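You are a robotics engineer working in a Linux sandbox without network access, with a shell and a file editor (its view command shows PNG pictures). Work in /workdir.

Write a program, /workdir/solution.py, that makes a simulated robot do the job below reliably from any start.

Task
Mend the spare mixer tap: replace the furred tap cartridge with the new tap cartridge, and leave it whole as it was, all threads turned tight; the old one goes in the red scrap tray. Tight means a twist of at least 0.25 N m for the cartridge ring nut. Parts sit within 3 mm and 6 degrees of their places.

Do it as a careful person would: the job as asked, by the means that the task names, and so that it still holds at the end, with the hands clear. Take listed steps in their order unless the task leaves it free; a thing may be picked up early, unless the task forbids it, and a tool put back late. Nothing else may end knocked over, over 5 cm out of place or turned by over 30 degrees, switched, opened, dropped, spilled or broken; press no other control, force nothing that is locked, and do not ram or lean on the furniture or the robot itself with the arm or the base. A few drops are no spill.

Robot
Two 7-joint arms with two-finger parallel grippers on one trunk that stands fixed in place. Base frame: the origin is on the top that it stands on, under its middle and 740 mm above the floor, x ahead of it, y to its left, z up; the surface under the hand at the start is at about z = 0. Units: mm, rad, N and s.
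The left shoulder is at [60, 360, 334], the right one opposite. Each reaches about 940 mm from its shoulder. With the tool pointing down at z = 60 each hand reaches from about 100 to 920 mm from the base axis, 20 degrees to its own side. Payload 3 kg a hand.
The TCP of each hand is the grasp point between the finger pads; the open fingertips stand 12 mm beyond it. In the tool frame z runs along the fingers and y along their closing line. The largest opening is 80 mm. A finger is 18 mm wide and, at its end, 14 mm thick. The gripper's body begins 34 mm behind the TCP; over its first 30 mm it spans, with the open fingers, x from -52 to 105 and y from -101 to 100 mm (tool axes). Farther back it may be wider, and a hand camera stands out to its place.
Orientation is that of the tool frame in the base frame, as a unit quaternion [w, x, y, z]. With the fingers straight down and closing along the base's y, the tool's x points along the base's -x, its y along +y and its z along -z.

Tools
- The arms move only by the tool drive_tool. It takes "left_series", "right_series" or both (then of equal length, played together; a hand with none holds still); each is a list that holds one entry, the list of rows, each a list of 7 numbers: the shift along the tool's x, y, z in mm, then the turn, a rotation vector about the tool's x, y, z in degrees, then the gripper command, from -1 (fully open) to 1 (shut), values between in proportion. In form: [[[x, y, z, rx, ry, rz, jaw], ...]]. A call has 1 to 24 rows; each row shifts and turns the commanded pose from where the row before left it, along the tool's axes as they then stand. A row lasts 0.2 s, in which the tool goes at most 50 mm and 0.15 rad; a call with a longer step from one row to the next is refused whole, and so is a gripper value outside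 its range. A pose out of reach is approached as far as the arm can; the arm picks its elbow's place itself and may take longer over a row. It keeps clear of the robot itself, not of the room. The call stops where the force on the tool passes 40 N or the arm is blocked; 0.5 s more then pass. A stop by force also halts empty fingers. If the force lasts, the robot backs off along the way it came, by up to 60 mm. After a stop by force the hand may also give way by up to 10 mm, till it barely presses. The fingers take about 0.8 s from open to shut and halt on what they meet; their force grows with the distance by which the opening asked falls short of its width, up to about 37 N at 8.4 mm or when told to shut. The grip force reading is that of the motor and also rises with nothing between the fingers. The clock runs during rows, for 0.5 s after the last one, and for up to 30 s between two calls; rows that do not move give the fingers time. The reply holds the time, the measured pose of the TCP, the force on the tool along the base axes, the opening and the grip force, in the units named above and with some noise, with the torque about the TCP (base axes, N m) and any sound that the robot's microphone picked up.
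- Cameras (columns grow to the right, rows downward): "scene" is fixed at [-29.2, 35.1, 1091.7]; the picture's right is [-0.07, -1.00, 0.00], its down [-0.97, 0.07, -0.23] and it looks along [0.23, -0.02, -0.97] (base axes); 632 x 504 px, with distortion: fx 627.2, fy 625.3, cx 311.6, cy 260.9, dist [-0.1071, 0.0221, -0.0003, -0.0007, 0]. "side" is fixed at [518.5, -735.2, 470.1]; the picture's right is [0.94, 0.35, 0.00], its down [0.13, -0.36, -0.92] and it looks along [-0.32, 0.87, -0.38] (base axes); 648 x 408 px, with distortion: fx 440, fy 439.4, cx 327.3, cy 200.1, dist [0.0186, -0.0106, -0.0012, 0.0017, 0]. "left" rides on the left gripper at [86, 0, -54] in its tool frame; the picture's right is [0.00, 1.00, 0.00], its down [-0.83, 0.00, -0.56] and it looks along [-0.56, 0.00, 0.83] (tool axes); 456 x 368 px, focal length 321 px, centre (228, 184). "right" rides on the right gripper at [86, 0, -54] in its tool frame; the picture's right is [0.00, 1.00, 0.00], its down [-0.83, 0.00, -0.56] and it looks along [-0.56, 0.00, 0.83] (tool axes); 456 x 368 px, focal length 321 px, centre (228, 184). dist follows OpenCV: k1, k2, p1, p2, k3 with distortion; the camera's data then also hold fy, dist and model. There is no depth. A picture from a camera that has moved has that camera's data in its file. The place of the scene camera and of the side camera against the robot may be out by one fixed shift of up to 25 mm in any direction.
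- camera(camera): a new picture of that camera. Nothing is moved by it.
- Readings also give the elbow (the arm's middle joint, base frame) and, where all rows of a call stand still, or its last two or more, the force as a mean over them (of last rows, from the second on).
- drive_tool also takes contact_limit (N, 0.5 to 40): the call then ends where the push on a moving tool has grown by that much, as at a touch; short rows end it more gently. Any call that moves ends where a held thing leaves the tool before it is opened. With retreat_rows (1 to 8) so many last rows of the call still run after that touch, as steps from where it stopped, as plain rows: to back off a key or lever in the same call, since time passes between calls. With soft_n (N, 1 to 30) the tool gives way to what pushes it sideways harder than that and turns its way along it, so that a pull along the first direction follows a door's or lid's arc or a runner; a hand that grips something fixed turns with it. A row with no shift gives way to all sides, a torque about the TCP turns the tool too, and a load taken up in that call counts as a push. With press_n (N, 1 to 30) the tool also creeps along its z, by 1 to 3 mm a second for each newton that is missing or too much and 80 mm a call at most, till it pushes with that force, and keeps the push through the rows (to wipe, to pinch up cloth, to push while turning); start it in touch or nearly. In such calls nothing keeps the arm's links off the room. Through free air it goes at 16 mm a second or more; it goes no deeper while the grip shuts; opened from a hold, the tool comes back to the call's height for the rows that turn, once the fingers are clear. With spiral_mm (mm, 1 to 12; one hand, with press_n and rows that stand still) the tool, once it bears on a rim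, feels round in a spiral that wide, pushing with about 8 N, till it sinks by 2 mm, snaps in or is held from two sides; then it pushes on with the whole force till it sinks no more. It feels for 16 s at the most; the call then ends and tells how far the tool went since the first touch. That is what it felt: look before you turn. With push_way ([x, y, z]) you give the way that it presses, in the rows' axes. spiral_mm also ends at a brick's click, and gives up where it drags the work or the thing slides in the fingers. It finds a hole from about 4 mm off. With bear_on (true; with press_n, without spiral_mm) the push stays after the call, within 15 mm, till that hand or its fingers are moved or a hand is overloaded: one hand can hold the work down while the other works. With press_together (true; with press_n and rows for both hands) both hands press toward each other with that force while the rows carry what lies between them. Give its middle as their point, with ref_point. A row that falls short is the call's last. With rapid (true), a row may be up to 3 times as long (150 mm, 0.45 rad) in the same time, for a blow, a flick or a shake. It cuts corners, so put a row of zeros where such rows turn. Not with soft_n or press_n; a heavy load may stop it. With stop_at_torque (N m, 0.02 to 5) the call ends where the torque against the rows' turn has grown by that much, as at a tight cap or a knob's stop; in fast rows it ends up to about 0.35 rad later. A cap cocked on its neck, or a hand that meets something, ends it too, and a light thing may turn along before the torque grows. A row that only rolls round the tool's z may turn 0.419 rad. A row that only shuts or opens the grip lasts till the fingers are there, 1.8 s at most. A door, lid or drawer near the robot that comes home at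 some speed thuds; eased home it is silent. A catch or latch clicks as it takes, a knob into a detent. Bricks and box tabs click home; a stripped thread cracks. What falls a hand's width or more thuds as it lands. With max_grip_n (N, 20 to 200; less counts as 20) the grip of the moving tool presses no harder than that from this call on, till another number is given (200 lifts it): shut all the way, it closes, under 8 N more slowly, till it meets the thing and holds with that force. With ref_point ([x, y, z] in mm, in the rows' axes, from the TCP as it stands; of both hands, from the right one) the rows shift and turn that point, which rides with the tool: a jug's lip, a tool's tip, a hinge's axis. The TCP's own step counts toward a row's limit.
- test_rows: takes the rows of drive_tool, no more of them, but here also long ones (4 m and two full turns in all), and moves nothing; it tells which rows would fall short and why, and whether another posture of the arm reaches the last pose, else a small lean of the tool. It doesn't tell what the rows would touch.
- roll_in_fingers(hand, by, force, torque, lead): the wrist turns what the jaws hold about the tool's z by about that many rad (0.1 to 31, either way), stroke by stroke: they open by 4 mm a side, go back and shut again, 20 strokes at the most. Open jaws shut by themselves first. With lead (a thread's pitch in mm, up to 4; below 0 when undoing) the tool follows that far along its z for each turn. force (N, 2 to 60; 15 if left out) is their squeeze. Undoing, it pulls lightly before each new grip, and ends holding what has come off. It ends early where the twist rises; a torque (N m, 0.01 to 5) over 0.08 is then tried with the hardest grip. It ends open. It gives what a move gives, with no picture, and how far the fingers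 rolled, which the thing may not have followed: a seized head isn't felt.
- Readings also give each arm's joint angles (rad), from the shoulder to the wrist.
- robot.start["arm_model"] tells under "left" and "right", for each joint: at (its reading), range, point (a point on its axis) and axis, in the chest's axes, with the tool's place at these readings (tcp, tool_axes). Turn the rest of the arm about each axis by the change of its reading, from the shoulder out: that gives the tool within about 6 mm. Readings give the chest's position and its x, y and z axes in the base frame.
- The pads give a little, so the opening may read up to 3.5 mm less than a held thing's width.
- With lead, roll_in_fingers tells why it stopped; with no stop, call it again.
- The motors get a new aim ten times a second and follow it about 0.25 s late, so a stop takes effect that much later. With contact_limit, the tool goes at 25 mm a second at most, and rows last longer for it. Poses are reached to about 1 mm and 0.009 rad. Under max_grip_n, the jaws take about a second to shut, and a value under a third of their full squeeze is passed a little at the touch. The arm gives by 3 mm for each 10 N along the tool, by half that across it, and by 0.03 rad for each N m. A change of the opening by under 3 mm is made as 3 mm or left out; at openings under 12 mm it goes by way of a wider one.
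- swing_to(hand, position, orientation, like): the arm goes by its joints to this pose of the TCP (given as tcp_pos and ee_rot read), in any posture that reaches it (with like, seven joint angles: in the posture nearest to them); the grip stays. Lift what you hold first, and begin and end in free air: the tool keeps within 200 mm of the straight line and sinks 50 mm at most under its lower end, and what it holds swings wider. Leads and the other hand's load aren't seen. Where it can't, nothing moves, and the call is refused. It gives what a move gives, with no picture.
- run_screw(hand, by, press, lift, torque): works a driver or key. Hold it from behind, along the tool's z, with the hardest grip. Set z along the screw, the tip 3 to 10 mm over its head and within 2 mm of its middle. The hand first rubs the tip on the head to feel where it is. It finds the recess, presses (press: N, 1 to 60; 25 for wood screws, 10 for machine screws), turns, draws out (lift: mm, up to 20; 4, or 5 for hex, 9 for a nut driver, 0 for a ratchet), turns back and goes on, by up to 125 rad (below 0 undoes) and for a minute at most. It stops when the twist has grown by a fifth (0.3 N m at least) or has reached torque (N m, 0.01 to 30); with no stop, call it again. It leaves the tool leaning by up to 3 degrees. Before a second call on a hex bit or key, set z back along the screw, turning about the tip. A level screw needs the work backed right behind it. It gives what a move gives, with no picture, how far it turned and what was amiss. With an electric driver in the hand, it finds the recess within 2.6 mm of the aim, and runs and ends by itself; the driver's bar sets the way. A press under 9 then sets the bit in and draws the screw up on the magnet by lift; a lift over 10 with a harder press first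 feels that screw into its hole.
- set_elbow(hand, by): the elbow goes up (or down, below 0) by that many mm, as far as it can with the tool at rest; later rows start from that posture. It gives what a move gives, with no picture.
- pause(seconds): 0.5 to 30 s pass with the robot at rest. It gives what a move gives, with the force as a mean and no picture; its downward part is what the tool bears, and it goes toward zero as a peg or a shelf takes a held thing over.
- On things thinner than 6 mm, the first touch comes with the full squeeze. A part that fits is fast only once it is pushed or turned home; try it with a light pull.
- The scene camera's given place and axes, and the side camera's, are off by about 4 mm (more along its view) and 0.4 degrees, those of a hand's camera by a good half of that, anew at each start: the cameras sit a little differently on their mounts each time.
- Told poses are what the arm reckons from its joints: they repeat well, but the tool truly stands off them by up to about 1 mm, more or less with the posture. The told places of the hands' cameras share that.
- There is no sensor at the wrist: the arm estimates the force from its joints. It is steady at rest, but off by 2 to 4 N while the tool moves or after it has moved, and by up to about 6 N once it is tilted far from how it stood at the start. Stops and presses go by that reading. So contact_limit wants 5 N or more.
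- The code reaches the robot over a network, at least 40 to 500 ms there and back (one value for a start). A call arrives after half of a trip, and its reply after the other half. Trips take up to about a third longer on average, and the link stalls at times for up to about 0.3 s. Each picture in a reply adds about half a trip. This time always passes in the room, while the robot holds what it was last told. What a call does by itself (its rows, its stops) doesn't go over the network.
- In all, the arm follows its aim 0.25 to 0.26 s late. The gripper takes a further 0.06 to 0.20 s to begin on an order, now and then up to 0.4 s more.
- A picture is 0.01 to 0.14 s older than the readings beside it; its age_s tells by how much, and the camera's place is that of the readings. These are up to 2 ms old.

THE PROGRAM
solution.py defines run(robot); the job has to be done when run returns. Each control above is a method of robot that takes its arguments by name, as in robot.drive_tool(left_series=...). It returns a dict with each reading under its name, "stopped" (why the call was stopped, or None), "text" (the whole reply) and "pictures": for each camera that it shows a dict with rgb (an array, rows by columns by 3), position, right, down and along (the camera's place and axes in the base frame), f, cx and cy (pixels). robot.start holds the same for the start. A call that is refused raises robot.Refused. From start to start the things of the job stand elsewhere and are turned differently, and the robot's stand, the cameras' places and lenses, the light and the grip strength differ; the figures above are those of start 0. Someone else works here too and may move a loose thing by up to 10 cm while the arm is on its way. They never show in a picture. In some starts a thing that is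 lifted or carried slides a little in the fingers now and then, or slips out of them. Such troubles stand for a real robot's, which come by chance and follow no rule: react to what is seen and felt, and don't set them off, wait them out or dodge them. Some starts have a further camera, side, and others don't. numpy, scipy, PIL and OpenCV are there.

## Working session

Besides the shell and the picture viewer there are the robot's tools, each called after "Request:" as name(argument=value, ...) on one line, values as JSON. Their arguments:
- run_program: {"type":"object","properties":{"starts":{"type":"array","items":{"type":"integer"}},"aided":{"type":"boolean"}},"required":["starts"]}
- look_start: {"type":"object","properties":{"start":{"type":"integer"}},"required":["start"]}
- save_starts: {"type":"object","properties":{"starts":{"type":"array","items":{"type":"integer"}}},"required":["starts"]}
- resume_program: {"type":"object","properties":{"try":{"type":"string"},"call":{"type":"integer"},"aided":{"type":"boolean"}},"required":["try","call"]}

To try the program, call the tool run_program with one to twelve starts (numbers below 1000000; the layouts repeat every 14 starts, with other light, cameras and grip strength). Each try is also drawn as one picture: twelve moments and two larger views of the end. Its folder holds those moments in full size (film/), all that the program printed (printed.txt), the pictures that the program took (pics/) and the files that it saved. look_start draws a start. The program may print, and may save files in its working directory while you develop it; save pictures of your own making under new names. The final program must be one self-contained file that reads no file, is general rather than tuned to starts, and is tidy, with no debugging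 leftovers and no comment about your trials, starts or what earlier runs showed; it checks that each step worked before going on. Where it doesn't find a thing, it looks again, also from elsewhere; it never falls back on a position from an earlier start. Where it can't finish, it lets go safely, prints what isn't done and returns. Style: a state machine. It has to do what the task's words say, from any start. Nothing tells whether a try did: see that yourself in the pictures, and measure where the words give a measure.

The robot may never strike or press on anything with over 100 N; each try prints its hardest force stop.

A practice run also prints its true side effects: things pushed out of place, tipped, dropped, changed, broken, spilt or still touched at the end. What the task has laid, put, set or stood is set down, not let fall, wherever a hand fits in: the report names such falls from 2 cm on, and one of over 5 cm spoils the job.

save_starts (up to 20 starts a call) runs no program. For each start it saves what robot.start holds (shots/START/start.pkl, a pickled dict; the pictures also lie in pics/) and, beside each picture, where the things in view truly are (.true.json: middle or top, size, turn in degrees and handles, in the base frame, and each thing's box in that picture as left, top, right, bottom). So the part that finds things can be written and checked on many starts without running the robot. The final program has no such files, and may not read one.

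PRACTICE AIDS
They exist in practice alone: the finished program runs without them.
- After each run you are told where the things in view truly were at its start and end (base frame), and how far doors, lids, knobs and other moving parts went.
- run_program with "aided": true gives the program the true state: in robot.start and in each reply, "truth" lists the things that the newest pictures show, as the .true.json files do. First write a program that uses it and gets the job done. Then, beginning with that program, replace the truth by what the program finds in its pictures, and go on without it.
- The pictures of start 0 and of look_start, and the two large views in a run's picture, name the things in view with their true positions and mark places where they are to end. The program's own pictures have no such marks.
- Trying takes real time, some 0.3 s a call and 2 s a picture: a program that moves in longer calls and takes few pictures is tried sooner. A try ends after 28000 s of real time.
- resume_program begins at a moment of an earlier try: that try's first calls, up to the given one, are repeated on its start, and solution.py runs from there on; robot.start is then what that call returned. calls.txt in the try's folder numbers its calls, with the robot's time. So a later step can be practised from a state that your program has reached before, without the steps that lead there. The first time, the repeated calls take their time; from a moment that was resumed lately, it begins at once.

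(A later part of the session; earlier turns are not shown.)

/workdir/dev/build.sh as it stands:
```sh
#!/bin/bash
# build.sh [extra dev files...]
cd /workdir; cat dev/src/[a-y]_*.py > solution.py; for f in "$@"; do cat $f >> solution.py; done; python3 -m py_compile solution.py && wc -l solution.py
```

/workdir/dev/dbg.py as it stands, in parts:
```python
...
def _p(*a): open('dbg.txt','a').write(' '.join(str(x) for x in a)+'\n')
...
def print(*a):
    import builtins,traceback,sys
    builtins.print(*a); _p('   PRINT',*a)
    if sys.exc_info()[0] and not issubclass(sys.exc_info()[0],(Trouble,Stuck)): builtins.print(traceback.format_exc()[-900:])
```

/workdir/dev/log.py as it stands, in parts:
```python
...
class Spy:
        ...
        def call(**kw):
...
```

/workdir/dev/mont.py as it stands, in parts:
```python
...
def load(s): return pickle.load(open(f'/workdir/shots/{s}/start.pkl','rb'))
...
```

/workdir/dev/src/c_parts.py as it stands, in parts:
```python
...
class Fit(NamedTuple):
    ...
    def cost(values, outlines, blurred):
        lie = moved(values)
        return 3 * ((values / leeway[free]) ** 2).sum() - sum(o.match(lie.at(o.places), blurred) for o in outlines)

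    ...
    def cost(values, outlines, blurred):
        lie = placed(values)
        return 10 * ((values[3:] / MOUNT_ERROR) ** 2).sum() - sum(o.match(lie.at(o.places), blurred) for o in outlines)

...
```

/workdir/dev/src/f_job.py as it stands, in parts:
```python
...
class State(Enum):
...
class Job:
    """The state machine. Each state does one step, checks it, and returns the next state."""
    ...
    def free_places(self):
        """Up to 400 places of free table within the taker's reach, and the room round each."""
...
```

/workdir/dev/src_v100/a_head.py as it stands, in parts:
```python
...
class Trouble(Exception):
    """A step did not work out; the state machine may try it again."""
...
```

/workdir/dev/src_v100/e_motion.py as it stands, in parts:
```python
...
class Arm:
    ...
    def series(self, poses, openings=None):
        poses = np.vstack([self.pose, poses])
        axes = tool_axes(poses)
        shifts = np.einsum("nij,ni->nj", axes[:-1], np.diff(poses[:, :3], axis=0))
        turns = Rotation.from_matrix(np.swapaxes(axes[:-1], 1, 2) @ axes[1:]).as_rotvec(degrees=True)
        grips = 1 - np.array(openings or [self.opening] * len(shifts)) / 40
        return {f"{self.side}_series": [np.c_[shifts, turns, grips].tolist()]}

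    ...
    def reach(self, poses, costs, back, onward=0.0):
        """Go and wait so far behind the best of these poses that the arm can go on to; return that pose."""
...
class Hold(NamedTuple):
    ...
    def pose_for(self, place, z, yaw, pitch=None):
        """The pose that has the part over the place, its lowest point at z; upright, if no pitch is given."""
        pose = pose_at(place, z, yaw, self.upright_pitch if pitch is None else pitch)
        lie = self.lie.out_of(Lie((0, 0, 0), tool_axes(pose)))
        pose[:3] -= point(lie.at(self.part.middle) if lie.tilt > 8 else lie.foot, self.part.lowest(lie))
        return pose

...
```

```bash
cd /workdir && cat > dev/exp_lie.py <<'E'

# ---- dev only: topple the old cartridge on the bench first, and end once it is in the tray
_scrap=Job.scrap; _done=[0]
def _lie(J):
    arm=J.arm
    if _done[0]<3 and abs(J.hold.upright_pitch)<30:
        _done[0]+=1; rng=np.random.default_rng(int(J.robot.start['pictures']['scene']['rgb'].sum())+_done[0])
        places,room=J.free_places(); places=places[np.argsort(-room)[:60]]
        P=np.array([J.hold.pose_for(p,rng.uniform(15,30),y,rng.uniform(-50,-38)) for p in places[rng.permutation(len(places))[:8]] for y in range(0,360,30)])
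        pose=arm.reach(P,arm.cost(P,0)+rng.uniform(0,30,len(P)),0); _p('   DROPPED',pose)
        if pose is not None:
            arm.call('drive_tool',**arm.series(np.array([arm.pose]*6),[arm.grip+4]*3+[0]*3)); raise Trouble('toppled on purpose')
    r=_scrap(J)
    return State.DONE if J.scrapped else r
Job.scrap=_lie
E
dev/build.sh dev/log.py dev/dbg.py dev/exp_lie.py
```

```text
2116 solution.py
```

Request:
run_program(starts=[348,349,350,351,352,353,354,355,356,357,358,359], aided=true)

```text
start 348: the program ran to its end; ended at 455 s after 281 calls; force stops 0; side effects: none; picture: runs/105_start348/film.png
truly, at the start (base frame, mm): new tap cartridge middle [206.0, 60.0, 34.0], turned -70.0 degrees; cartridge ring nut middle [210.0, 290.0, 96.0], turned 180.0 degrees; mixer lever middle [210.0, 324.0, 129.0], turned 180.0 degrees; scrap dish top [205.0, -210.0, 4.0], turned -90.0 degrees; hobby tool box lid middle [634.0, 640.0, 167.0], turned to -0.0 degrees (shut 0.0, open 105.0); leaflet middle [552.0, 187.0, 133.0], turned -91.0 degrees; hobby tool box middle [635.0, 640.0, 62.0], turned -90.0 degrees; third socket switch middle [758.0, -255.0, 287.0], turned to -7.0 degrees (shut -7.0, open 7.0)
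truly, at the end (base frame, mm): new tap cartridge middle [206.0, 60.0, 34.0], turned -70.0 degrees; cartridge ring nut middle [140.0, 157.0, 13.0], turned -176.0 degrees; mixer lever middle [315.0, 191.0, 16.0], turned 166.0 degrees; furred tap cartridge middle [200.0, -237.0, 21.0], turned 131.0 degrees; scrap dish top [205.0, -214.0, 4.0], turned -89.0 degrees; red scrap tray middle [205.0, -214.0, 13.0], turned -89.0 degrees
truly, parts that move: hobby tool box lid turns from 0 (shut) to 105 (open) degrees: -0 at the start, -0 to -0 on the way, -0 at the end; third socket switch turns from -7 (shut) to 7 (open) degrees: -7 at the start, -7 to -7 on the way, -7 at the end; fourth socket switch turns from -7 (shut) to 7 (open) degrees: 7 at the start, 7 to 7 on the way, 7 at the end
scrap: the part has slipped
Looking for the old cartridge.
scrap: toppled on purpose
Looking for the old cartridge.

start 349: the program ran to its end; ended at 967 s after 538 calls; force stops 0; side effects: none; picture: runs/105_start349/film.png
truly, at the start (base frame, mm): new tap cartridge middle [131.0, 57.0, 34.0], turned -92.0 degrees; cartridge ring nut middle [210.0, 240.0, 96.0], turned 180.0 degrees; mixer lever middle [210.0, 274.0, 129.0], turned 180.0 degrees; scrap dish top [205.0, -260.0, 4.0], turned -90.0 degrees; leaflet middle [552.0, 52.0, 133.0], turned -94.0 degrees; hobby tool box lid middle [634.0, 590.0, 167.0], turned to -0.0 degrees (shut 0.0, open 105.0)
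truly, at the end (base frame, mm): new tap cartridge middle [131.0, 57.0, 34.0], turned -92.0 degrees; cartridge ring nut middle [369.0, 301.0, 13.0], turned 105.0 degrees; mixer lever middle [296.0, 101.0, 16.0], turned 138.0 degrees; furred tap cartridge middle [189.0, -288.0, 21.0], turned 124.0 degrees; scrap dish top [205.0, -261.0, 4.0], turned -90.0 degrees; red scrap tray middle [205.0, -261.0, 13.0], turned -90.0 degrees
truly, parts that move: hobby tool box lid turns from 0 (shut) to 105 (open) degrees: -0 at the start, -0 to -0 on the way, -0 at the end
fetch: the part has slipped
Looking for the old cartridge.
fetch: the part has slipped
Looking for the old cartridge.
scrap: toppled on purpose
Looking for the old cartridge.
Looking for the old cartridge.
scrap: the old cartridge has touched something on its way down
Looking for the old cartridge.
scrap: toppled on purpose
Looking for the old cartridge.
scrap: the part has slipped
Looking for the old cartridge.
scrap: toppled on purpose
Looking for the old cartridge.
Looking for the old cartridge.

start 350: the program ran to its end; ended at 358 s after 212 calls; force stops 0; side effects: none; picture: runs/105_start350/film.png
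truly, at the start (base frame, mm): new tap cartridge middle [171.0, -5.0, 34.0], turned -99.0 degrees; cartridge ring nut middle [260.0, 240.0, 96.0], turned 180.0 degrees; mixer lever middle [260.0, 274.0, 129.0], turned 180.0 degrees; scrap dish top [255.0, -260.0, 4.0], turned -90.0 degrees; leaflet middle [572.0, 45.0, 133.0], turned -94.0 degrees; hobby tool box lid middle [684.0, 590.0, 167.0], turned to -0.0 degrees (shut 0.0, open 105.0); hobby tool box middle [685.0, 590.0, 62.0], turned -90.0 degrees
truly, at the end (base frame, mm): new tap cartridge middle [171.0, -5.0, 34.0], turned -99.0 degrees; cartridge ring nut middle [380.0, 302.0, 13.0], turned -56.0 degrees; mixer lever middle [336.0, 92.0, 16.0], turned 151.0 degrees; furred tap cartridge middle [256.0, -255.0, 21.0], turned 118.0 degrees; scrap dish top [257.0, -261.0, 4.0], turned -91.0 degrees; red scrap tray middle [257.0, -261.0, 13.0], turned -91.0 degrees; leaflet middle [572.0, 45.0, 133.0], turned -94.0 degrees
truly, parts that move: hobby tool box lid turns from 0 (shut) to 105 (open) degrees: -0 at the start, -0 to -0 on the way, -0 at the end; third socket switch turns from -7 (shut) to 7 (open) degrees: -7 at the start, -7 to -7 on the way, -7 at the end; fourth socket switch turns from -7 (shut) to 7 (open) degrees: 7 at the start, 7 to 7 on the way, 7 at the end
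scrap: toppled on purpose
Looking for the old cartridge.

start 351: the program ran to its end; ended at 371 s after 226 calls; force stops 0; side effects: none; picture: runs/105_start351/film.png
truly, at the start (base frame, mm): new tap cartridge middle [250.0, 476.0, 34.0], turned -90.0 degrees; cartridge ring nut middle [354.0, 339.0, 96.0], turned 135.0 degrees; mixer lever middle [377.0, 363.0, 129.0], turned 135.0 degrees; scrap dish top [162.0, 190.0, 4.0], turned 37.0 degrees; leaflet middle [380.0, 26.0, 133.0], turned -134.0 degrees; red scrap tray middle [162.0, 190.0, 13.0], turned 37.0 degrees
truly, at the end (base frame, mm): new tap cartridge middle [250.0, 476.0, 34.0], turned -90.0 degrees; cartridge ring nut middle [620.0, 375.0, 13.0], turned -109.0 degrees; mixer lever middle [523.0, 523.0, 16.0], turned 98.0 degrees; furred tap cartridge middle [173.0, 196.0, 21.0], turned 2.0 degrees; scrap dish top [162.0, 190.0, 4.0], turned 37.0 degrees; red scrap tray middle [162.0, 190.0, 13.0], turned 37.0 degrees; leaflet middle [380.0, 26.0, 133.0], turned -134.0 degrees; third socket switch middle [356.0, -434.0, 287.0], turned to -7.0 degrees (shut -7.0, open 7.0); fourth socket switch middle [335.0, -455.0, 287.0], turned to 7.0 degrees (shut -7.0, open 7.0)
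truly, parts that move: third socket switch turns from -7 (shut) to 7 (open) degrees: -7 at the start, -7 to -7 on the way, -7 at the end; fourth socket switch turns from -7 (shut) to 7 (open) degrees: 7 at the start, 7 to 7 on the way, 7 at the end; hobby tool box lid turns from 0 (shut) to 105 (open) degrees: -0 at the start, -0 to -0 on the way, -0 at the end
scrap: toppled on purpose
Looking for the old cartridge.

start 352: the program ran to its end; ended at 462 s after 244 calls; force stops 0; side effects: none; picture: runs/105_start352/film.png
truly, at the start (base frame, mm): new tap cartridge middle [336.0, 303.0, 34.0], turned -82.0 degrees; cartridge ring nut middle [210.0, 290.0, 96.0], turned 180.0 degrees; mixer lever middle [210.0, 324.0, 129.0], turned 180.0 degrees; scrap dish top [205.0, -210.0, 4.0], turned -90.0 degrees; leaflet middle [547.0, 103.0, 133.0], turned -82.0 degrees; hobby tool box lid middle [634.0, 640.0, 167.0], turned to -0.0 degrees (shut 0.0, open 105.0); third socket switch middle [758.0, -255.0, 287.0], turned to -7.0 degrees (shut -7.0, open 7.0); fourth socket switch middle [758.0, -285.0, 287.0], turned to 7.0 degrees (shut -7.0, open 7.0)
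truly, at the end (base frame, mm): new tap cartridge middle [336.0, 303.0, 34.0], turned -82.0 degrees; cartridge ring nut middle [224.0, 12.0, 13.0], turned 110.0 degrees; mixer lever middle [262.0, 143.0, 16.0], turned 126.0 degrees; furred tap cartridge middle [194.0, -240.0, 21.0], turned 133.0 degrees; scrap dish top [205.0, -215.0, 4.0], turned -89.0 degrees; red scrap tray middle [205.0, -215.0, 13.0], turned -89.0 degrees
truly, parts that move: hobby tool box lid turns from 0 (shut) to 105 (open) degrees: -0 at the start, -0 to -0 on the way, -0 at the end; third socket switch turns from -7 (shut) to 7 (open) degrees: -7 at the start, -7 to -7 on the way, -7 at the end; fourth socket switch turns from -7 (shut) to 7 (open) degrees: 7 at the start, 7 to 7 on the way, 7 at the end
scrap: toppled on purpose
Looking for the old cartridge.

start 353: the program ran to its end; ended at 447 s after 300 calls; force stops 0; side effects: none; picture: runs/105_start353/film.png
truly, at the start (base frame, mm): new tap cartridge middle [148.0, 132.0, 34.0], turned -26.0 degrees; cartridge ring nut middle [210.0, 290.0, 96.0], turned 180.0 degrees; mixer lever middle [210.0, 324.0, 129.0], turned 180.0 degrees; scrap dish top [205.0, -210.0, 4.0], turned -90.0 degrees; leaflet middle [515.0, 194.0, 133.0], turned -78.0 degrees; hobby tool box lid middle [634.0, 640.0, 167.0], turned to -0.0 degrees (shut 0.0, open 105.0); third socket switch middle [758.0, -255.0, 287.0], turned to -7.0 degrees (shut -7.0, open 7.0); fourth socket switch middle [758.0, -285.0, 287.0], turned to 7.0 degrees (shut -7.0, open 7.0); hobby tool box middle [635.0, 640.0, 62.0], turned -90.0 degrees
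truly, at the end (base frame, mm): new tap cartridge middle [148.0, 132.0, 34.0], turned -26.0 degrees; cartridge ring nut middle [259.0, 2.0, 13.0], turned 94.0 degrees; mixer lever middle [304.0, 132.0, 16.0], turned 106.0 degrees; furred tap cartridge middle [191.0, -242.0, 21.0], turned 142.0 degrees; scrap dish top [195.0, -232.0, 4.0], turned -76.0 degrees; red scrap tray middle [195.0, -232.0, 13.0], turned -76.0 degrees; fourth socket switch middle [758.0, -285.0, 287.0], turned to 7.0 degrees (shut -7.0, open 7.0); third socket switch middle [758.0, -255.0, 287.0], turned to -7.0 degrees (shut -7.0, open 7.0)
truly, parts that move: hobby tool box lid turns from 0 (shut) to 105 (open) degrees: -0 at the start, -0 to -0 on the way, -0 at the end; third socket switch turns from -7 (shut) to 7 (open) degrees: -7 at the start, -7 to -7 on the way, -7 at the end; fourth socket switch turns from -7 (shut) to 7 (open) degrees: 7 at the start, 7 to 7 on the way, 7 at the end
scrap: toppled on purpose
Looking for the old cartridge.
Looking for the old cartridge.

start 354: the program ran to its end; ended at 408 s after 251 calls; force stops 0; side effects: none; picture: runs/105_start354/film.png
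truly, at the start (base frame, mm): new tap cartridge middle [216.0, 175.0, 34.0], turned -125.0 degrees; cartridge ring nut middle [210.0, 290.0, 96.0], turned 180.0 degrees; mixer lever middle [210.0, 324.0, 129.0], turned 180.0 degrees; scrap dish top [205.0, -210.0, 4.0], turned -90.0 degrees; leaflet middle [576.0, 159.0, 133.0], turned -79.0 degrees; hobby tool box lid middle [634.0, 640.0, 167.0], turned to -0.0 degrees (shut 0.0, open 105.0); hobby tool box middle [635.0, 640.0, 62.0], turned -90.0 degrees; third socket switch middle [758.0, -255.0, 287.0], turned to -7.0 degrees (shut -7.0, open 7.0)
truly, at the end (base frame, mm): new tap cartridge middle [216.0, 175.0, 34.0], turned -125.0 degrees; cartridge ring nut middle [355.0, 267.0, 13.0], turned 53.0 degrees; mixer lever middle [226.0, 69.0, 16.0], turned 126.0 degrees; furred tap cartridge middle [197.0, -231.0, 21.0], turned -46.0 degrees; scrap dish top [205.0, -212.0, 4.0], turned -90.0 degrees; red scrap tray middle [205.0, -212.0, 13.0], turned -90.0 degrees
truly, parts that move: hobby tool box lid turns from 0 (shut) to 105 (open) degrees: -0 at the start, -0 to -0 on the way, -0 at the end; third socket switch turns from -7 (shut) to 7 (open) degrees: -7 at the start, -7 to -7 on the way, -7 at the end; fourth socket switch turns from -7 (shut) to 7 (open) degrees: 7 at the start, 7 to 7 on the way, 7 at the end
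scrap: toppled on purpose
Looking for the old cartridge.

start 355: the program ran to its end; ended at 398 s after 206 calls; force stops 0; side effects: none; picture: runs/105_start355/film.png
truly, at the start (base frame, mm): new tap cartridge middle [127.0, 31.0, 34.0], turned 96.0 degrees; cartridge ring nut middle [260.0, 240.0, 96.0], turned -180.0 degrees; mixer lever middle [260.0, 274.0, 129.0], turned -180.0 degrees; scrap dish top [255.0, -260.0, 4.0], turned -90.0 degrees; leaflet middle [632.0, 128.0, 133.0], turned -105.0 degrees; hobby tool box lid middle [684.0, 590.0, 167.0], turned to -0.0 degrees (shut 0.0, open 105.0)
truly, at the end (base frame, mm): new tap cartridge middle [127.0, 31.0, 34.0], turned 96.0 degrees; cartridge ring nut middle [295.0, 87.0, 13.0], turned -177.0 degrees; mixer lever middle [432.0, 320.0, 16.0], turned 150.0 degrees; furred tap cartridge middle [252.0, -266.0, 21.0], turned 118.0 degrees; scrap dish top [255.0, -260.0, 4.0], turned -90.0 degrees; red scrap tray middle [255.0, -260.0, 13.0], turned -90.0 degrees
truly, parts that move: hobby tool box lid turns from 0 (shut) to 105 (open) degrees: -0 at the start, -0 to -0 on the way, -0 at the end; fourth socket switch turns from -7 (shut) to 7 (open) degrees: 7 at the start, 7 to 7 on the way, 7 at the end; third socket switch turns from -7 (shut) to 7 (open) degrees: -7 at the start, -7 to -7 on the way, -7 at the end
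scrap: toppled on purpose
Looking for the old cartridge.

start 356: the program ran to its end; ended at 366 s after 210 calls; force stops 0; side effects: none; picture: runs/105_start356/film.png
truly, at the start (base frame, mm): new tap cartridge middle [193.0, -54.0, 34.0], turned -52.0 degrees; cartridge ring nut middle [260.0, 140.0, 96.0], turned -180.0 degrees; mixer lever middle [260.0, 174.0, 129.0], turned -180.0 degrees; scrap dish top [255.0, -360.0, 4.0], turned -90.0 degrees; hobby tool box lid middle [684.0, 490.0, 167.0], turned to -0.0 degrees (shut 0.0, open 105.0); leaflet middle [564.0, 37.0, 133.0], turned -98.0 degrees; third socket switch middle [809.0, -405.0, 287.0], turned to -7.0 degrees (shut -7.0, open 7.0); fourth socket switch middle [809.0, -435.0, 287.0], turned to 7.0 degrees (shut -7.0, open 7.0); hobby tool box middle [685.0, 490.0, 62.0], turned -90.0 degrees
truly, at the end (base frame, mm): new tap cartridge middle [193.0, -54.0, 34.0], turned -52.0 degrees; cartridge ring nut middle [319.0, 2.0, 13.0], turned -152.0 degrees; mixer lever middle [375.0, 358.0, 16.0], turned 170.0 degrees; furred tap cartridge middle [253.0, -360.0, 21.0], turned 92.0 degrees; scrap dish top [255.0, -360.0, 4.0], turned -90.0 degrees; red scrap tray middle [255.0, -360.0, 13.0], turned -90.0 degrees
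truly, parts that move: hobby tool box lid turns from 0 (shut) to 105 (open) degrees: -0 at the start, -0 to -0 on the way, -0 at the end; third socket switch turns from -7 (shut) to 7 (open) degrees: -7 at the start, -7 to -7 on the way, -7 at the end; fourth socket switch turns from -7 (shut) to 7 (open) degrees: 7 at the start, 7 to 7 on the way, 7 at the end
scrap: toppled on purpose
Looking for the old cartridge.

start 357: the program ran to its end; ended at 338 s after 199 calls; force stops 0; side effects: none; picture: runs/105_start357/film.png
truly, at the start (base frame, mm): new tap cartridge middle [103.0, 79.0, 34.0], turned 28.0 degrees; cartridge ring nut middle [260.0, 140.0, 96.0], turned -180.0 degrees; mixer lever middle [260.0, 174.0, 129.0], turned -180.0 degrees; scrap dish top [255.0, -360.0, 4.0], turned -90.0 degrees; hobby tool box lid middle [684.0, 490.0, 167.0], turned to -0.0 degrees (shut 0.0, open 105.0); leaflet middle [553.0, -47.0, 133.0], turned -87.0 degrees; hobby tool box middle [685.0, 490.0, 62.0], turned -90.0 degrees
truly, at the end (base frame, mm): new tap cartridge middle [103.0, 79.0, 34.0], turned 28.0 degrees; cartridge ring nut middle [272.0, -10.0, 13.0], turned -153.0 degrees; mixer lever middle [392.0, 332.0, 16.0], turned 161.0 degrees; furred tap cartridge middle [252.0, -358.0, 21.0], turned -89.0 degrees; scrap dish top [255.0, -360.0, 4.0], turned -90.0 degrees; red scrap tray middle [255.0, -360.0, 13.0], turned -90.0 degrees; leaflet middle [553.0, -47.0, 133.0], turned -87.0 degrees
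truly, parts that move: hobby tool box lid turns from 0 (shut) to 105 (open) degrees: -0 at the start, -0 to -0 on the way, -0 at the end; fourth socket switch turns from -7 (shut) to 7 (open) degrees: 7 at the start, 7 to 7 on the way, 7 at the end
scrap: the part has slipped
Looking for the old cartridge.

start 358: the program ran to its end; ended at 335 s after 199 calls; force stops 0; side effects: none; picture: runs/105_start358/film.png
truly, at the start (base frame, mm): new tap cartridge middle [138.0, 120.0, 34.0], turned 155.0 degrees; cartridge ring nut middle [260.0, 240.0, 96.0], turned -180.0 degrees; mixer lever middle [260.0, 274.0, 129.0], turned -180.0 degrees; scrap dish top [255.0, -260.0, 4.0], turned -90.0 degrees; leaflet middle [560.0, 53.0, 133.0], turned -83.0 degrees; hobby tool box lid middle [684.0, 590.0, 167.0], turned to -0.0 degrees (shut 0.0, open 105.0); hobby tool box middle [685.0, 590.0, 62.0], turned -90.0 degrees
truly, at the end (base frame, mm): new tap cartridge middle [138.0, 120.0, 34.0], turned 155.0 degrees; cartridge ring nut middle [235.0, -22.0, 13.0], turned -176.0 degrees; mixer lever middle [342.0, 89.0, 16.0], turned 142.0 degrees; furred tap cartridge middle [258.0, -251.0, 21.0], turned 117.0 degrees; scrap dish top [258.0, -261.0, 4.0], turned -90.0 degrees; red scrap tray middle [258.0, -261.0, 13.0], turned -90.0 degrees; leaflet middle [560.0, 53.0, 133.0], turned -83.0 degrees
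truly, parts that move: hobby tool box lid turns from 0 (shut) to 105 (open) degrees: -0 at the start, -0 to -0 on the way, -0 at the end; third socket switch turns from -7 (shut) to 7 (open) degrees: -7 at the start, -7 to -7 on the way, -7 at the end; fourth socket switch turns from -7 (shut) to 7 (open) degrees: 7 at the start, 7 to 7 on the way, 7 at the end
scrap: toppled on purpose
Looking for the old cartridge.

start 359: the program ran to its end; ended at 389 s after 216 calls; force stops 0; side effects: none; picture: runs/105_start359/film.png
truly, at the start (base frame, mm): new tap cartridge middle [385.0, 228.0, 34.0], turned -133.0 degrees; cartridge ring nut middle [260.0, 140.0, 96.0], turned 180.0 degrees; mixer lever middle [260.0, 174.0, 129.0], turned 180.0 degrees; scrap dish top [185.0, -42.0, 4.0], turned -96.0 degrees; leaflet middle [619.0, 41.0, 133.0], turned -107.0 degrees; hobby tool box lid middle [684.0, 490.0, 167.0], turned to -0.0 degrees (shut 0.0, open 105.0)
truly, at the end (base frame, mm): new tap cartridge middle [385.0, 228.0, 34.0], turned -133.0 degrees; cartridge ring nut middle [115.0, 193.0, 13.0], turned -113.0 degrees; mixer lever middle [376.0, 4.0, 16.0], turned 142.0 degrees; furred tap cartridge middle [195.0, -37.0, 21.0], turned -142.0 degrees; scrap dish top [193.0, -40.0, 4.0], turned -96.0 degrees; red scrap tray middle [193.0, -40.0, 13.0], turned -96.0 degrees; leaflet middle [619.0, 41.0, 133.0], turned -107.0 degrees
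truly, parts that move: hobby tool box lid turns from 0 (shut) to 105 (open) degrees: -0 at the start, -0 to -0 on the way, -0 at the end; third socket switch turns from -7 (shut) to 7 (open) degrees: -7 at the start, -7 to -7 on the way, -7 at the end; fourth socket switch turns from -7 (shut) to 7 (open) degrees: 7 at the start, 7 to 7 on the way, 7 at the end
scrap: toppled on purpose
Looking for the old cartridge.
Looking for the old cartridge.
```

```bash
cd /workdir && dev/build.sh && for s in 353 348 352 359; do echo "=== $s"; awk '/DROPPED/{f=1} f' runs/105_start$s/dbg.txt | awk '/SCRAP/{g=1} g' | cut -c1-210 | head -62; done
```

```text
2012 solution.py
=== 353
233 t347 SCRAP old cartridge right
  234 set_e r t349 [ 496.3 -143.1   56.8] -27.4 -0.2 F[-1.1 -0.4 -0.3] Mz0.1 o33.0 g33 q3 -0.4  
  236 drive r t353 [ 197.2 -209.4   69.6] 47.4 -25.0 F[ 1.2 -0.7  0.4] Mz-0.07 o33.0 g33 q3 -0.2  
  237 pic right ['scrap', 'g'] new ta [148, 132, 34] -26 0 | cartri [259, 2, 13] 94 0 | mixer  [304, 132, 16] 106 0 | furred [206, -200, 63] 153 115
  239 drive r t354 [ 191.3 -231.8   72.7] 43.8 -30.1 F[0.5 0.2 0.7] Mz0.03 o33.0 g33 q3 -0.3  
  240 pic right ['scrap', 'g'] new ta [148, 132, 34] -26 0 | cartri [259, 2, 13] 94 0 | mixer  [304, 132, 16] 106 0 | furred [200, -223, 66] 152 120
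  241 drive r t356 [ 187.  -238.8   72.5] 43.9 -30.0 F[-0.8 -0.3  0.5] Mz-0.1 o33.0 g33 q3 -1.4  
  242 pic right ['touch_down', 'scrap'] new ta [148, 132, 34] -26 0 | cartri [259, 2, 13] 94 0 | mixer  [304, 132, 16] 106 0 | furred [196, -231, 65] 152 120
    242 see_held  [18.7 -0.7  3. ] up 88.2 share 0.43
  243 drive r t358 [ 186.9 -238.3   46. ] 43.8 -30.1 F[ 1.1 -2.   0.1] Mz-0.07 o33.0 g33 q3 -1.9  ["right hand out of reach, approached as far as the arm can: row 8 (row 8: the arm would meet the robot's body; 
  244 drive r t360 [ 196.  -229.6   68.7] 43.8 -30.2 F[-0.4 -0.9 -0.8] Mz-0.12 o33.0 g33 q3 -1.4  
  245 pic right ['lift', 'scrap'] new ta [148, 132, 34] -26 0 | cartri [259, 2, 13] 94 0 | mixer  [304, 132, 16] 106 0 | furred [205, -221, 62] 152 120
    245 see_held  [18.5 -0.8  2.6] up 88.0 share 0.41
245 t360 PARK old cartridge right
  246 set_e r t363 [ 196.  -229.8   68.6] 43.8 -30.2 F[-0.4  1.  -0.3] Mz-0.03 o33.0 g32 q3 -1.3  
  248 drive r t366 [ 355.6 -129.3   59.4] 40.1 -0.1 F[-0.7 -1.4 -0.3] Mz0.06 o33.0 g33 q3 -0.7  
  249 set_e r t367 [ 355.2 -129.5   59.5] 40.1 -0.1 F[-0.9 -1.4  0.5] Mz0.07 o33.0 g33 q3 -0.6  
  250 pic right ['touch_down', 'park'] new ta [148, 132, 34] -26 0 | cartri [259, 2, 13] 94 0 | mixer  [304, 132, 16] 106 0 | furred [366, -120, 59] 130 90
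    250 see_held  [18.6 -1.   2.8] up 87.8 share 0.44
  251 drive r t371 [ 356.1 -129.1   17.2] 40.1 -0.1 F[-0.3 -0.2  2.5] Mz0.13 o33.0 g33 q3 -0.3  
  252 drive r t372 [ 356.1 -129.1   17.1] 40.1 -0.1 F[-0.2 -0.4  2.7] Mz0.12 o33.3 g21 q3 -0.3  
  253 drive r t374 [ 356.1 -129.    17. ] 40.1 -0.1 F[-0.2 -0.4  3.1] Mz0.13 o59.4 g0 q3 -0.3  
  254 drive r t375 [ 355.8 -129.    52.2] 40.2 -0.1 F[ 0.6  0.  -0.7] Mz-0.11 o59.4 g0 q3 -0.5  
  255 drive r t377 [ 355.7 -129.5  106. ] 40.0 0.1 F[1.  0.3 0.4] Mz-0.07 o59.4 g0 q3 -0.9  
  256 drive r t378 [ 356.4 -129.   105. ] 40.0 0.1 F[ 1.7 -0.7  0.6] Mz-0.01 o59.4 g0 q3 -0.9  
   PRINT Looking for the old cartridge.
256 t378 SEARCH old cartridge right
  258 drive r t381 [ 481.1 -360.3  430.1] 0.0 -0.2 F[-0.1 -0.2 -0.4] Mz-0.1 o59.4 g0 q3 -0.8  
  259 set_e r t382 [ 481.2 -360.   429.7] 0.1 -0.3 F[ 1.4 -1.3  1.4] Mz-0.03 o59.4 g0 q3 -0.3  
  260 drive r t383 [ 479.5 -360.   429.7] 0.1 0.5 F[0.8 0.8 0.1] Mz-0.04 o59.4 g0 q3 -0.3  
  261 swing r t384 [ 479.8 -360.2  429.5] 0.1 0.0 F[0.8 0.8 1.2] Mz0.0 o59.4 g0 q3 -0.0  
  262 swing l t387 [-75.2 824.1 429.6] 106.4 0.2 F[-2.1 -0.5  0.3] Mz-0.02 o79.9 g0 q3 -0.0  
  263 swing l t389 [217.2 749.2 430.3] 67.7 -0.2 F[-0.8  0.1  1. ] Mz0.1 o79.9 g0 q3 -0.0  
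  264 swing l t392 [423.4 570.6 429.9] 30.0 -0.0 F[-2.2  0.   0.8] Mz0.13 o79.9 g0 q3 0.0  
  265 drive l t392 [423.3 570.6 430. ] 30.0 -0.0 F[-2.2 -0.1  0.9] Mz0.13 o79.9 g0 q3 0.0  
  267 drive l t398 [317.7 -62.  429.7] -60.0 0.1 F[-1.2 -0.9  1. ] Mz-0.01 o79.9 g0 q3 0.7  
  268 drive l t400 [316.7 -62.8 167.5] -60.1 0.1 F[-1.4  0.2  1.2] Mz0.15 o79.9 g0 q3 0.8  
  269 pic left ['look_at', 'search'] new ta [148, 132, 34] -26 0 | cartri [259, 2, 13] 94 0 | mixer  [304, 132, 16] 106 0 | furred [367, -119, 17] 130 90
    269 guesses  [([342.0, -143.0, 17.0], 90), ([475.0, -21.0, 17.0], 90)] share 0.14
  270 drive l t402 [317.7 -61.8 167.3] -60.1 0.1 F[-1.6  0.2  1.2] Mz0.09 o79.9 g0 q3 0.8  
  272 drive l t405 [ 334.2 -136.7  104.5] 15.2 0.2 F[-1.3  0.   2.1] Mz0.21 o79.9 g0 q3 0.4  
  273 set_e l t406 [ 334.2 -136.5  104.5] 15.1 0.2 F[-1.4 -0.5  1.5] Mz0.05 o79.9 g0 q3 0.4  
  274 pic left ['look_at', 'confirm'] new ta [148, 132, 34] -26 0 | cartri [259, 2, 13] 94 0 | mixer  [304, 132, 16] 106 0 | furred [367, -119, 17] 130 90
    274 confirm  old cartridge [ 341.5 -139.4   17.3] h-196 t90 share 0.46
274 t406 FETCH old cartridge left
  275 drive l t411 [ 334.2 -136.5  104.5] 15.1 0.2 F[-1.3 -0.6  1.8] Mz0.05 o69.0 g0 q3 0.4  
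  277 drive l t416 [ 356.7 -126.3  104.1] -139.5 0.0 F[-0.6 -0.4  1.1] Mz0.14 o69.0 g0 q3 0.9  
  278 set_e l t417 [ 356.4 -126.3  104.6] -139.5 0.0 F[-1.  -1.5  0.8] Mz0.1 o69.0 g0 q3 0.4  
  279 pic left ['see_again', 'g'] new ta [148, 132, 34] -26 0 | cartri [259, 2, 13] 94 0 | mixer  [304, 132, 16] 106 0 | furred [367, -119, 17] 130 90
    279 see_again True old cartridge [ 338.5 -144.7   17.3] h-197 t90 share 0.50
  280 drive l t421 [ 353.6 -131.6   44.2] -140.0 0.0 F[-0.8 -0.5  1.4] Mz0.14 o69.0 g0 q3 0.3  
  281 drive l t422 [ 353.8 -131.9   45.8] -140.0 0.0 F[-1.2 -0.3  1. ] Mz0.1 o69.0 g0 q3 0.3  
  282 pic left ['see_again', 'g'] new ta [148, 132, 34] -26 0 | cartri [259, 2, 13] 94 0 | mixer  [304, 132, 16] 106 0 | furred [367, -119, 17] 130 90
    282 see_again True old cartridge [ 340.  -143.2   17.3] h-197 t90 share 0.30
  283 drive l t424 [ 355.2 -130.9   17.9] -140.0 0.0 F[-2.2 -1.   0.5] Mz0.09 o69.0 g0 q3 0.3  
  284 drive l t425 [ 355.8 -130.1   16.9] -140.0 0.0 F[-2.1 -0.8  0.6] Mz0.04 o69.0 g0 q3 0.3  
  285 drive l t428 [ 355.8 -130.2   16.8] -140.0 0.0 F[-2.1 -0.9  0.8] Mz0.04 o33.0 g34 q3 0.3  
  286 drive l t430 [ 355.5 -130.4   57.1] -140.0 0.0 F[-0.6 -1.   0.2] Mz0.02 o33.0 g34 q3 0.3  
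  287 pic left ['lift', 'fetch'] new ta [148, 132, 34] -26 0 | cartri [259, 2, 13] 94 0 | mixer  [304, 132, 16] 106 0 | furred [367, -121, 57] 130 90
    287 see_held  [-23.1   0.9   1.1] up -88.9 share 0.22
287 t430 SCRAP old cartridge left
  289 drive l t434 [ 189.9 -243.8   60.7] -137.1 5.0 F[ 0.  -1.2  0.5] Mz0.08 o33.0 g34 q3 0.4  
=== 348
265 t433 SCRAP old cartridge right
  266 set_e r t435 [ 439.  -166.    56.9] -30.5 0.1 F[ 0.   3.3 -1.3] Mz-0.02 o33.5 g29 q3 -0.5  
  268 drive r t438 [ 206.3 -209.7   70.9] 46.0 -24.9 F[-1.9  2.  -1.9] Mz0.11 o33.5 g29 q3 -0.3  
  269 pic right ['scrap', 'g'] new ta [206, 60, 34] -70 0 | cartri [140, 157, 13] -176 0 | mixer  [315, 191, 16] 166 0 | furred [214, -201, 66] 145 115
  271 drive r t440 [ 196.1 -236.5   74.4] 42.0 -30.2 F[-1.9  3.6 -1.1] Mz0.18 o33.5 g29 q3 -0.3  
  272 pic right ['scrap', 'g'] new ta [206, 60, 34] -70 0 | cartri [140, 157, 13] -176 0 | mixer  [315, 191, 16] 166 0 | furred [204, -229, 68] 143 120
  273 drive r t442 [ 192.3 -240.9   74.3] 42.2 -30.0 F[-2.1  1.2  0.8] Mz0.28 o33.5 g28 q3 -1.3  
  274 pic right ['touch_down', 'scrap'] new ta [206, 60, 34] -70 0 | cartri [140, 157, 13] -176 0 | mixer  [315, 191, 16] 166 0 | furred [199, -233, 68] 143 120
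    274 see_held  [18.5 -0.8  2.8] up 88.4 share 0.46
  275 drive r t447 [ 193.1 -240.2   31.6] 42.1 -30.0 F[-2.8  2.   5.8] Mz0.26 o33.5 g29 q3 -2.3 stopped in row 16 (right hand): the force on the tool change 
  276 drive r t448 [ 193.1 -240.1   31.6] 42.2 -30.0 F[-2.5  2.4 -0. ] Mz0.26 o33.7 g18 q3 -2.3  
  277 drive r t451 [ 193.6 -239.1   32.6] 42.0 -30.1 F[-0.9  3.2  7.4] Mz0.04 o56.0 g0 q3 -2.2  
  278 drive r t452 [ 205.6 -228.2   61.2] 42.1 -30.1 F[-1.9 -0.9 -0.5] Mz-0.08 o59.9 g0 q3 -1.6  
  279 drive r t454 [ 205.6 -228.6  106.3] 42.1 -30.1 F[-3.5  0.3 -0.5] Mz0.05 o59.9 g0 q3 -1.1  
  280 drive r t455 [ 205.9 -228.5  105.2] 42.1 -30.2 F[-2.6 -0.1  0.8] Mz0.08 o59.9 g0 q3 -1.2  
  281 pic right ['scrap', 'g'] new ta [206, 60, 34] -70 0 | cartri [140, 157, 13] -176 0 | mixer  [315, 191, 16] 166 0 | furred [200, -237, 21] 131 90
    281 shows_in_tray True  share 0.46
PEAK MB 362 (-1, -1)
=== 352
229 t435 SCRAP old cartridge right
  231 drive r t438 [120.1 124.7  65.6] 30.3 -11.9 F[ 0.4  1.  -2.2] Mz-0.01 o33.3 g32 q3 0.2  
  232 drive r t442 [ 205.6 -214.2   65.2] 44.8 -25.1 F[1.  2.1 0.7] Mz-0.26 o33.3 g32 q3 -0.0  
  233 pic right ['scrap', 'g'] new ta [336, 303, 34] -82 0 | cartri [224, 12, 13] 110 0 | mixer  [262, 143, 16] 126 0 | furred [215, -204, 62] 145 103
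  235 drive r t445 [ 195.8 -237.1   66.1] 42.0 -29.9 F[ 0.3  1.8 -0.7] Mz-0.16 o33.3 g32 q3 -0.0  
  236 pic right ['scrap', 'g'] new ta [336, 303, 34] -82 0 | cartri [224, 12, 13] 110 0 | mixer  [262, 143, 16] 126 0 | furred [205, -228, 62] 146 108
  237 drive r t450 [ 189.9 -241.8   66.1] 42.0 -29.9 F[ 1.1  1.7 -2.1] Mz-0.24 o33.3 g33 q3 1.7  
  238 pic right ['touch_down', 'scrap'] new ta [336, 303, 34] -82 0 | cartri [224, 12, 13] 110 0 | mixer  [262, 143, 16] 126 0 | furred [200, -233, 62] 146 108
    238 see_held  [18.  -1.4  6.2] up 76.6 share 0.59
  239 drive r t454 [ 191.1 -241.7   31.9] 42.1 -29.9 F[-0.1  0.4  2. ] Mz-0.27 o33.3 g32 q3 2.0 stopped in row 12 (right hand): the force on the tool change 
  240 drive r t456 [ 191.  -241.8   31.9] 42.0 -29.9 F[-0.1  0.2 -0.8] Mz-0.23 o33.5 g20 q3 2.0  
  241 drive r t458 [ 190.9 -241.1   33.7] 42.1 -30.0 F[0.2 1.  5.5] Mz-0.22 o56.4 g0 q3 1.9  
  242 drive r t459 [ 203.6 -229.5   62.7] 41.9 -29.9 F[ 0.2  1.  -0.6] Mz-0.08 o58.9 g0 q3 1.7  
  243 drive r t461 [ 204.  -229.6  105.7] 42.0 -29.9 F[0.5 1.7 0.6] Mz-0.29 o58.9 g0 q3 1.4  
  244 pic right ['scrap', 'g'] new ta [336, 303, 34] -82 0 | cartri [224, 12, 13] 110 0 | mixer  [262, 143, 16] 126 0 | furred [194, -240, 21] 133 90
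    244 shows_in_tray True  share 0.59
PEAK MB 351 (-1, -1)
=== 359
202 t366 SCRAP old cartridge right
  203 set_e r t369 [ 301.4 -197.3   57.8] -27.7 0.2 F[ 1.4 -0.4 -1.7] Mz0.01 o33.1 g28 q3 2.5  
  205 drive r t374 [197.5 -43.1  59.4] 128.6 4.8 F[ 2.5 -1.5 -1.6] Mz0.05 o33.1 g28 q3 2.4  
  206 set_e r t375 [197.5 -43.3  59.5] 128.6 4.9 F[ 2.1 -1.  -2.2] Mz0.09 o33.1 g29 q3 2.6  
  207 drive r t376 [199.2 -42.9  59.8] 128.6 4.9 F[ 1.5 -0.2 -1.9] Mz0.11 o33.1 g29 q3 2.6  
  208 pic right ['scrap', 'g'] new ta [385, 228, 34] -133 0 | cartri [115, 193, 13] -113 0 | mixer  [376, 4, 16] 142 0 | furred [190, -31, 61] -142 85
  209 drive r t378 [200.3 -50.3  60.6] 128.6 4.9 F[ 0.7  0.6 -1.5] Mz0.04 o33.1 g29 q3 2.5  
  210 pic right ['touch_down', 'scrap'] new ta [385, 228, 34] -133 0 | cartri [115, 193, 13] -113 0 | mixer  [376, 4, 16] 142 0 | furred [191, -38, 62] -142 85
    210 see_held  [17.5 -0.8 -1.9] up 98.1 share 0.26
  211 drive r t382 [199.8 -49.8  22. ] 128.6 4.8 F[ 1.2 -1.6  0.6] Mz0.07 o33.1 g29 q3 2.4 stopped in row 14 (right hand): the force on the tool change 
  212 drive r t384 [199.9 -49.9  22. ] 128.6 4.8 F[ 1.5 -1.7  0.4] Mz0.08 o33.3 g18 q3 2.4  
  213 drive r t385 [199.8 -49.9  22. ] 128.6 4.8 F[ 1.4 -1.8  0.2] Mz0.11 o59.4 g0 q3 2.4  
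  214 drive r t387 [201.2 -52.3  57.4] 128.6 4.8 F[ 2.5 -0.3  0.2] Mz-0.01 o59.4 g0 q3 2.3  
  215 drive r t389 [201.  -51.8 105.1] 128.6 4.8 F[ 0.7 -0.5  0.8] Mz0.04 o59.4 g0 q3 1.3  
  216 pic right ['scrap', 'g'] new ta [385, 228, 34] -133 0 | cartri [115, 193, 13] -113 0 | mixer  [376, 4, 16] 142 0 | furred [195, -37, 21] -142 90
    216 shows_in_tray True  share 0.26
PEAK MB 349 (-1, -1)
```

```bash
cd /workdir && ls runs/*/log.pkl | wc -l && cat > dev/tray_set.py <<'E'
import pickle,glob,numpy as np
out=[]
for f in sorted(glob.glob('runs/*/log.pkl')):
    run=int(f.split('/')[1].split('_')[0])
    if run<55: continue
    try:
        with open(f,'rb') as o:
            while True:
                try: r=pickle.load(o)
                except EOFError: break
                if r['cam']=='scene' or len(r['stack'])<2 or r['stack'][1]!='scrap': continue
                if r['rd'][r['cam']+'_opening']>40: continue
                t=[t for t in r['truth'] or [] if 'scrap' in t['name']]
                out.append(dict(f=f,n=r['n'],cam=r['cam'],pic=r['pic'],tray=t))
    except Exception as e: print(f,e)
pickle.dump(out,open('dev/tray_set.pkl','wb'))
print(len(out),sum(bool(o['tray']) for o in out)); print(next(o['tray'] for o in out if o['tray']))
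E
python3 dev/tray_set.py; grep -n "spot_tray_floor\|find_tray\|def look" -A0 solution.py; grep -n "    def look(self" -A10 solution.py
```

```text
216
91 33
[{'name': 'scrap dish', 'top': [162.0, 190.0, 4.0], 'size': [124.0, 94.0], 'yaw': 37.0}, {'name': 'red scrap tray', 'centre': [162.0, 190.0, 13.0], 'size': [130.0, 100.0, 25.0], 'yaw': 37.0, 'tilt': 0, 'foot_top_z': [0.0, 25.0]}]
552:def spot_tray_floor(view, near):
--
745:    def look(self):
--
1174:    def look_round(self):
--
1323:            floor = spot_tray_floor(arm.look(), self.tray.foot)
--
1326:            self.find_tray(floor)
--
1651:    def find_tray(self, floor):
--
1662:    def look_at(self, place, distance, unlike=None):
745:    def look(self):
746-        return View(self.robot.camera(camera=self.side)["pictures"][self.side]).correct(self.mount)
747-
748-    # The arm's shape, reckoned for the posture with the elbow up.
749-
750-    def polar(self, pose):
751-        """Bearing and distance from the shoulder, height, twist of the wrist, and pitch."""
752-        away = pose[..., :3] - self.shoulder
753-        twist = wrap(pose[..., 3] - bearing(away) - self.twist_middle) + self.twist_middle
754-        return np.stack([bearing(away), np.hypot(away[..., 0], away[..., 1]), pose[..., 2], twist, pose[..., 4]], -1)
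755-
```

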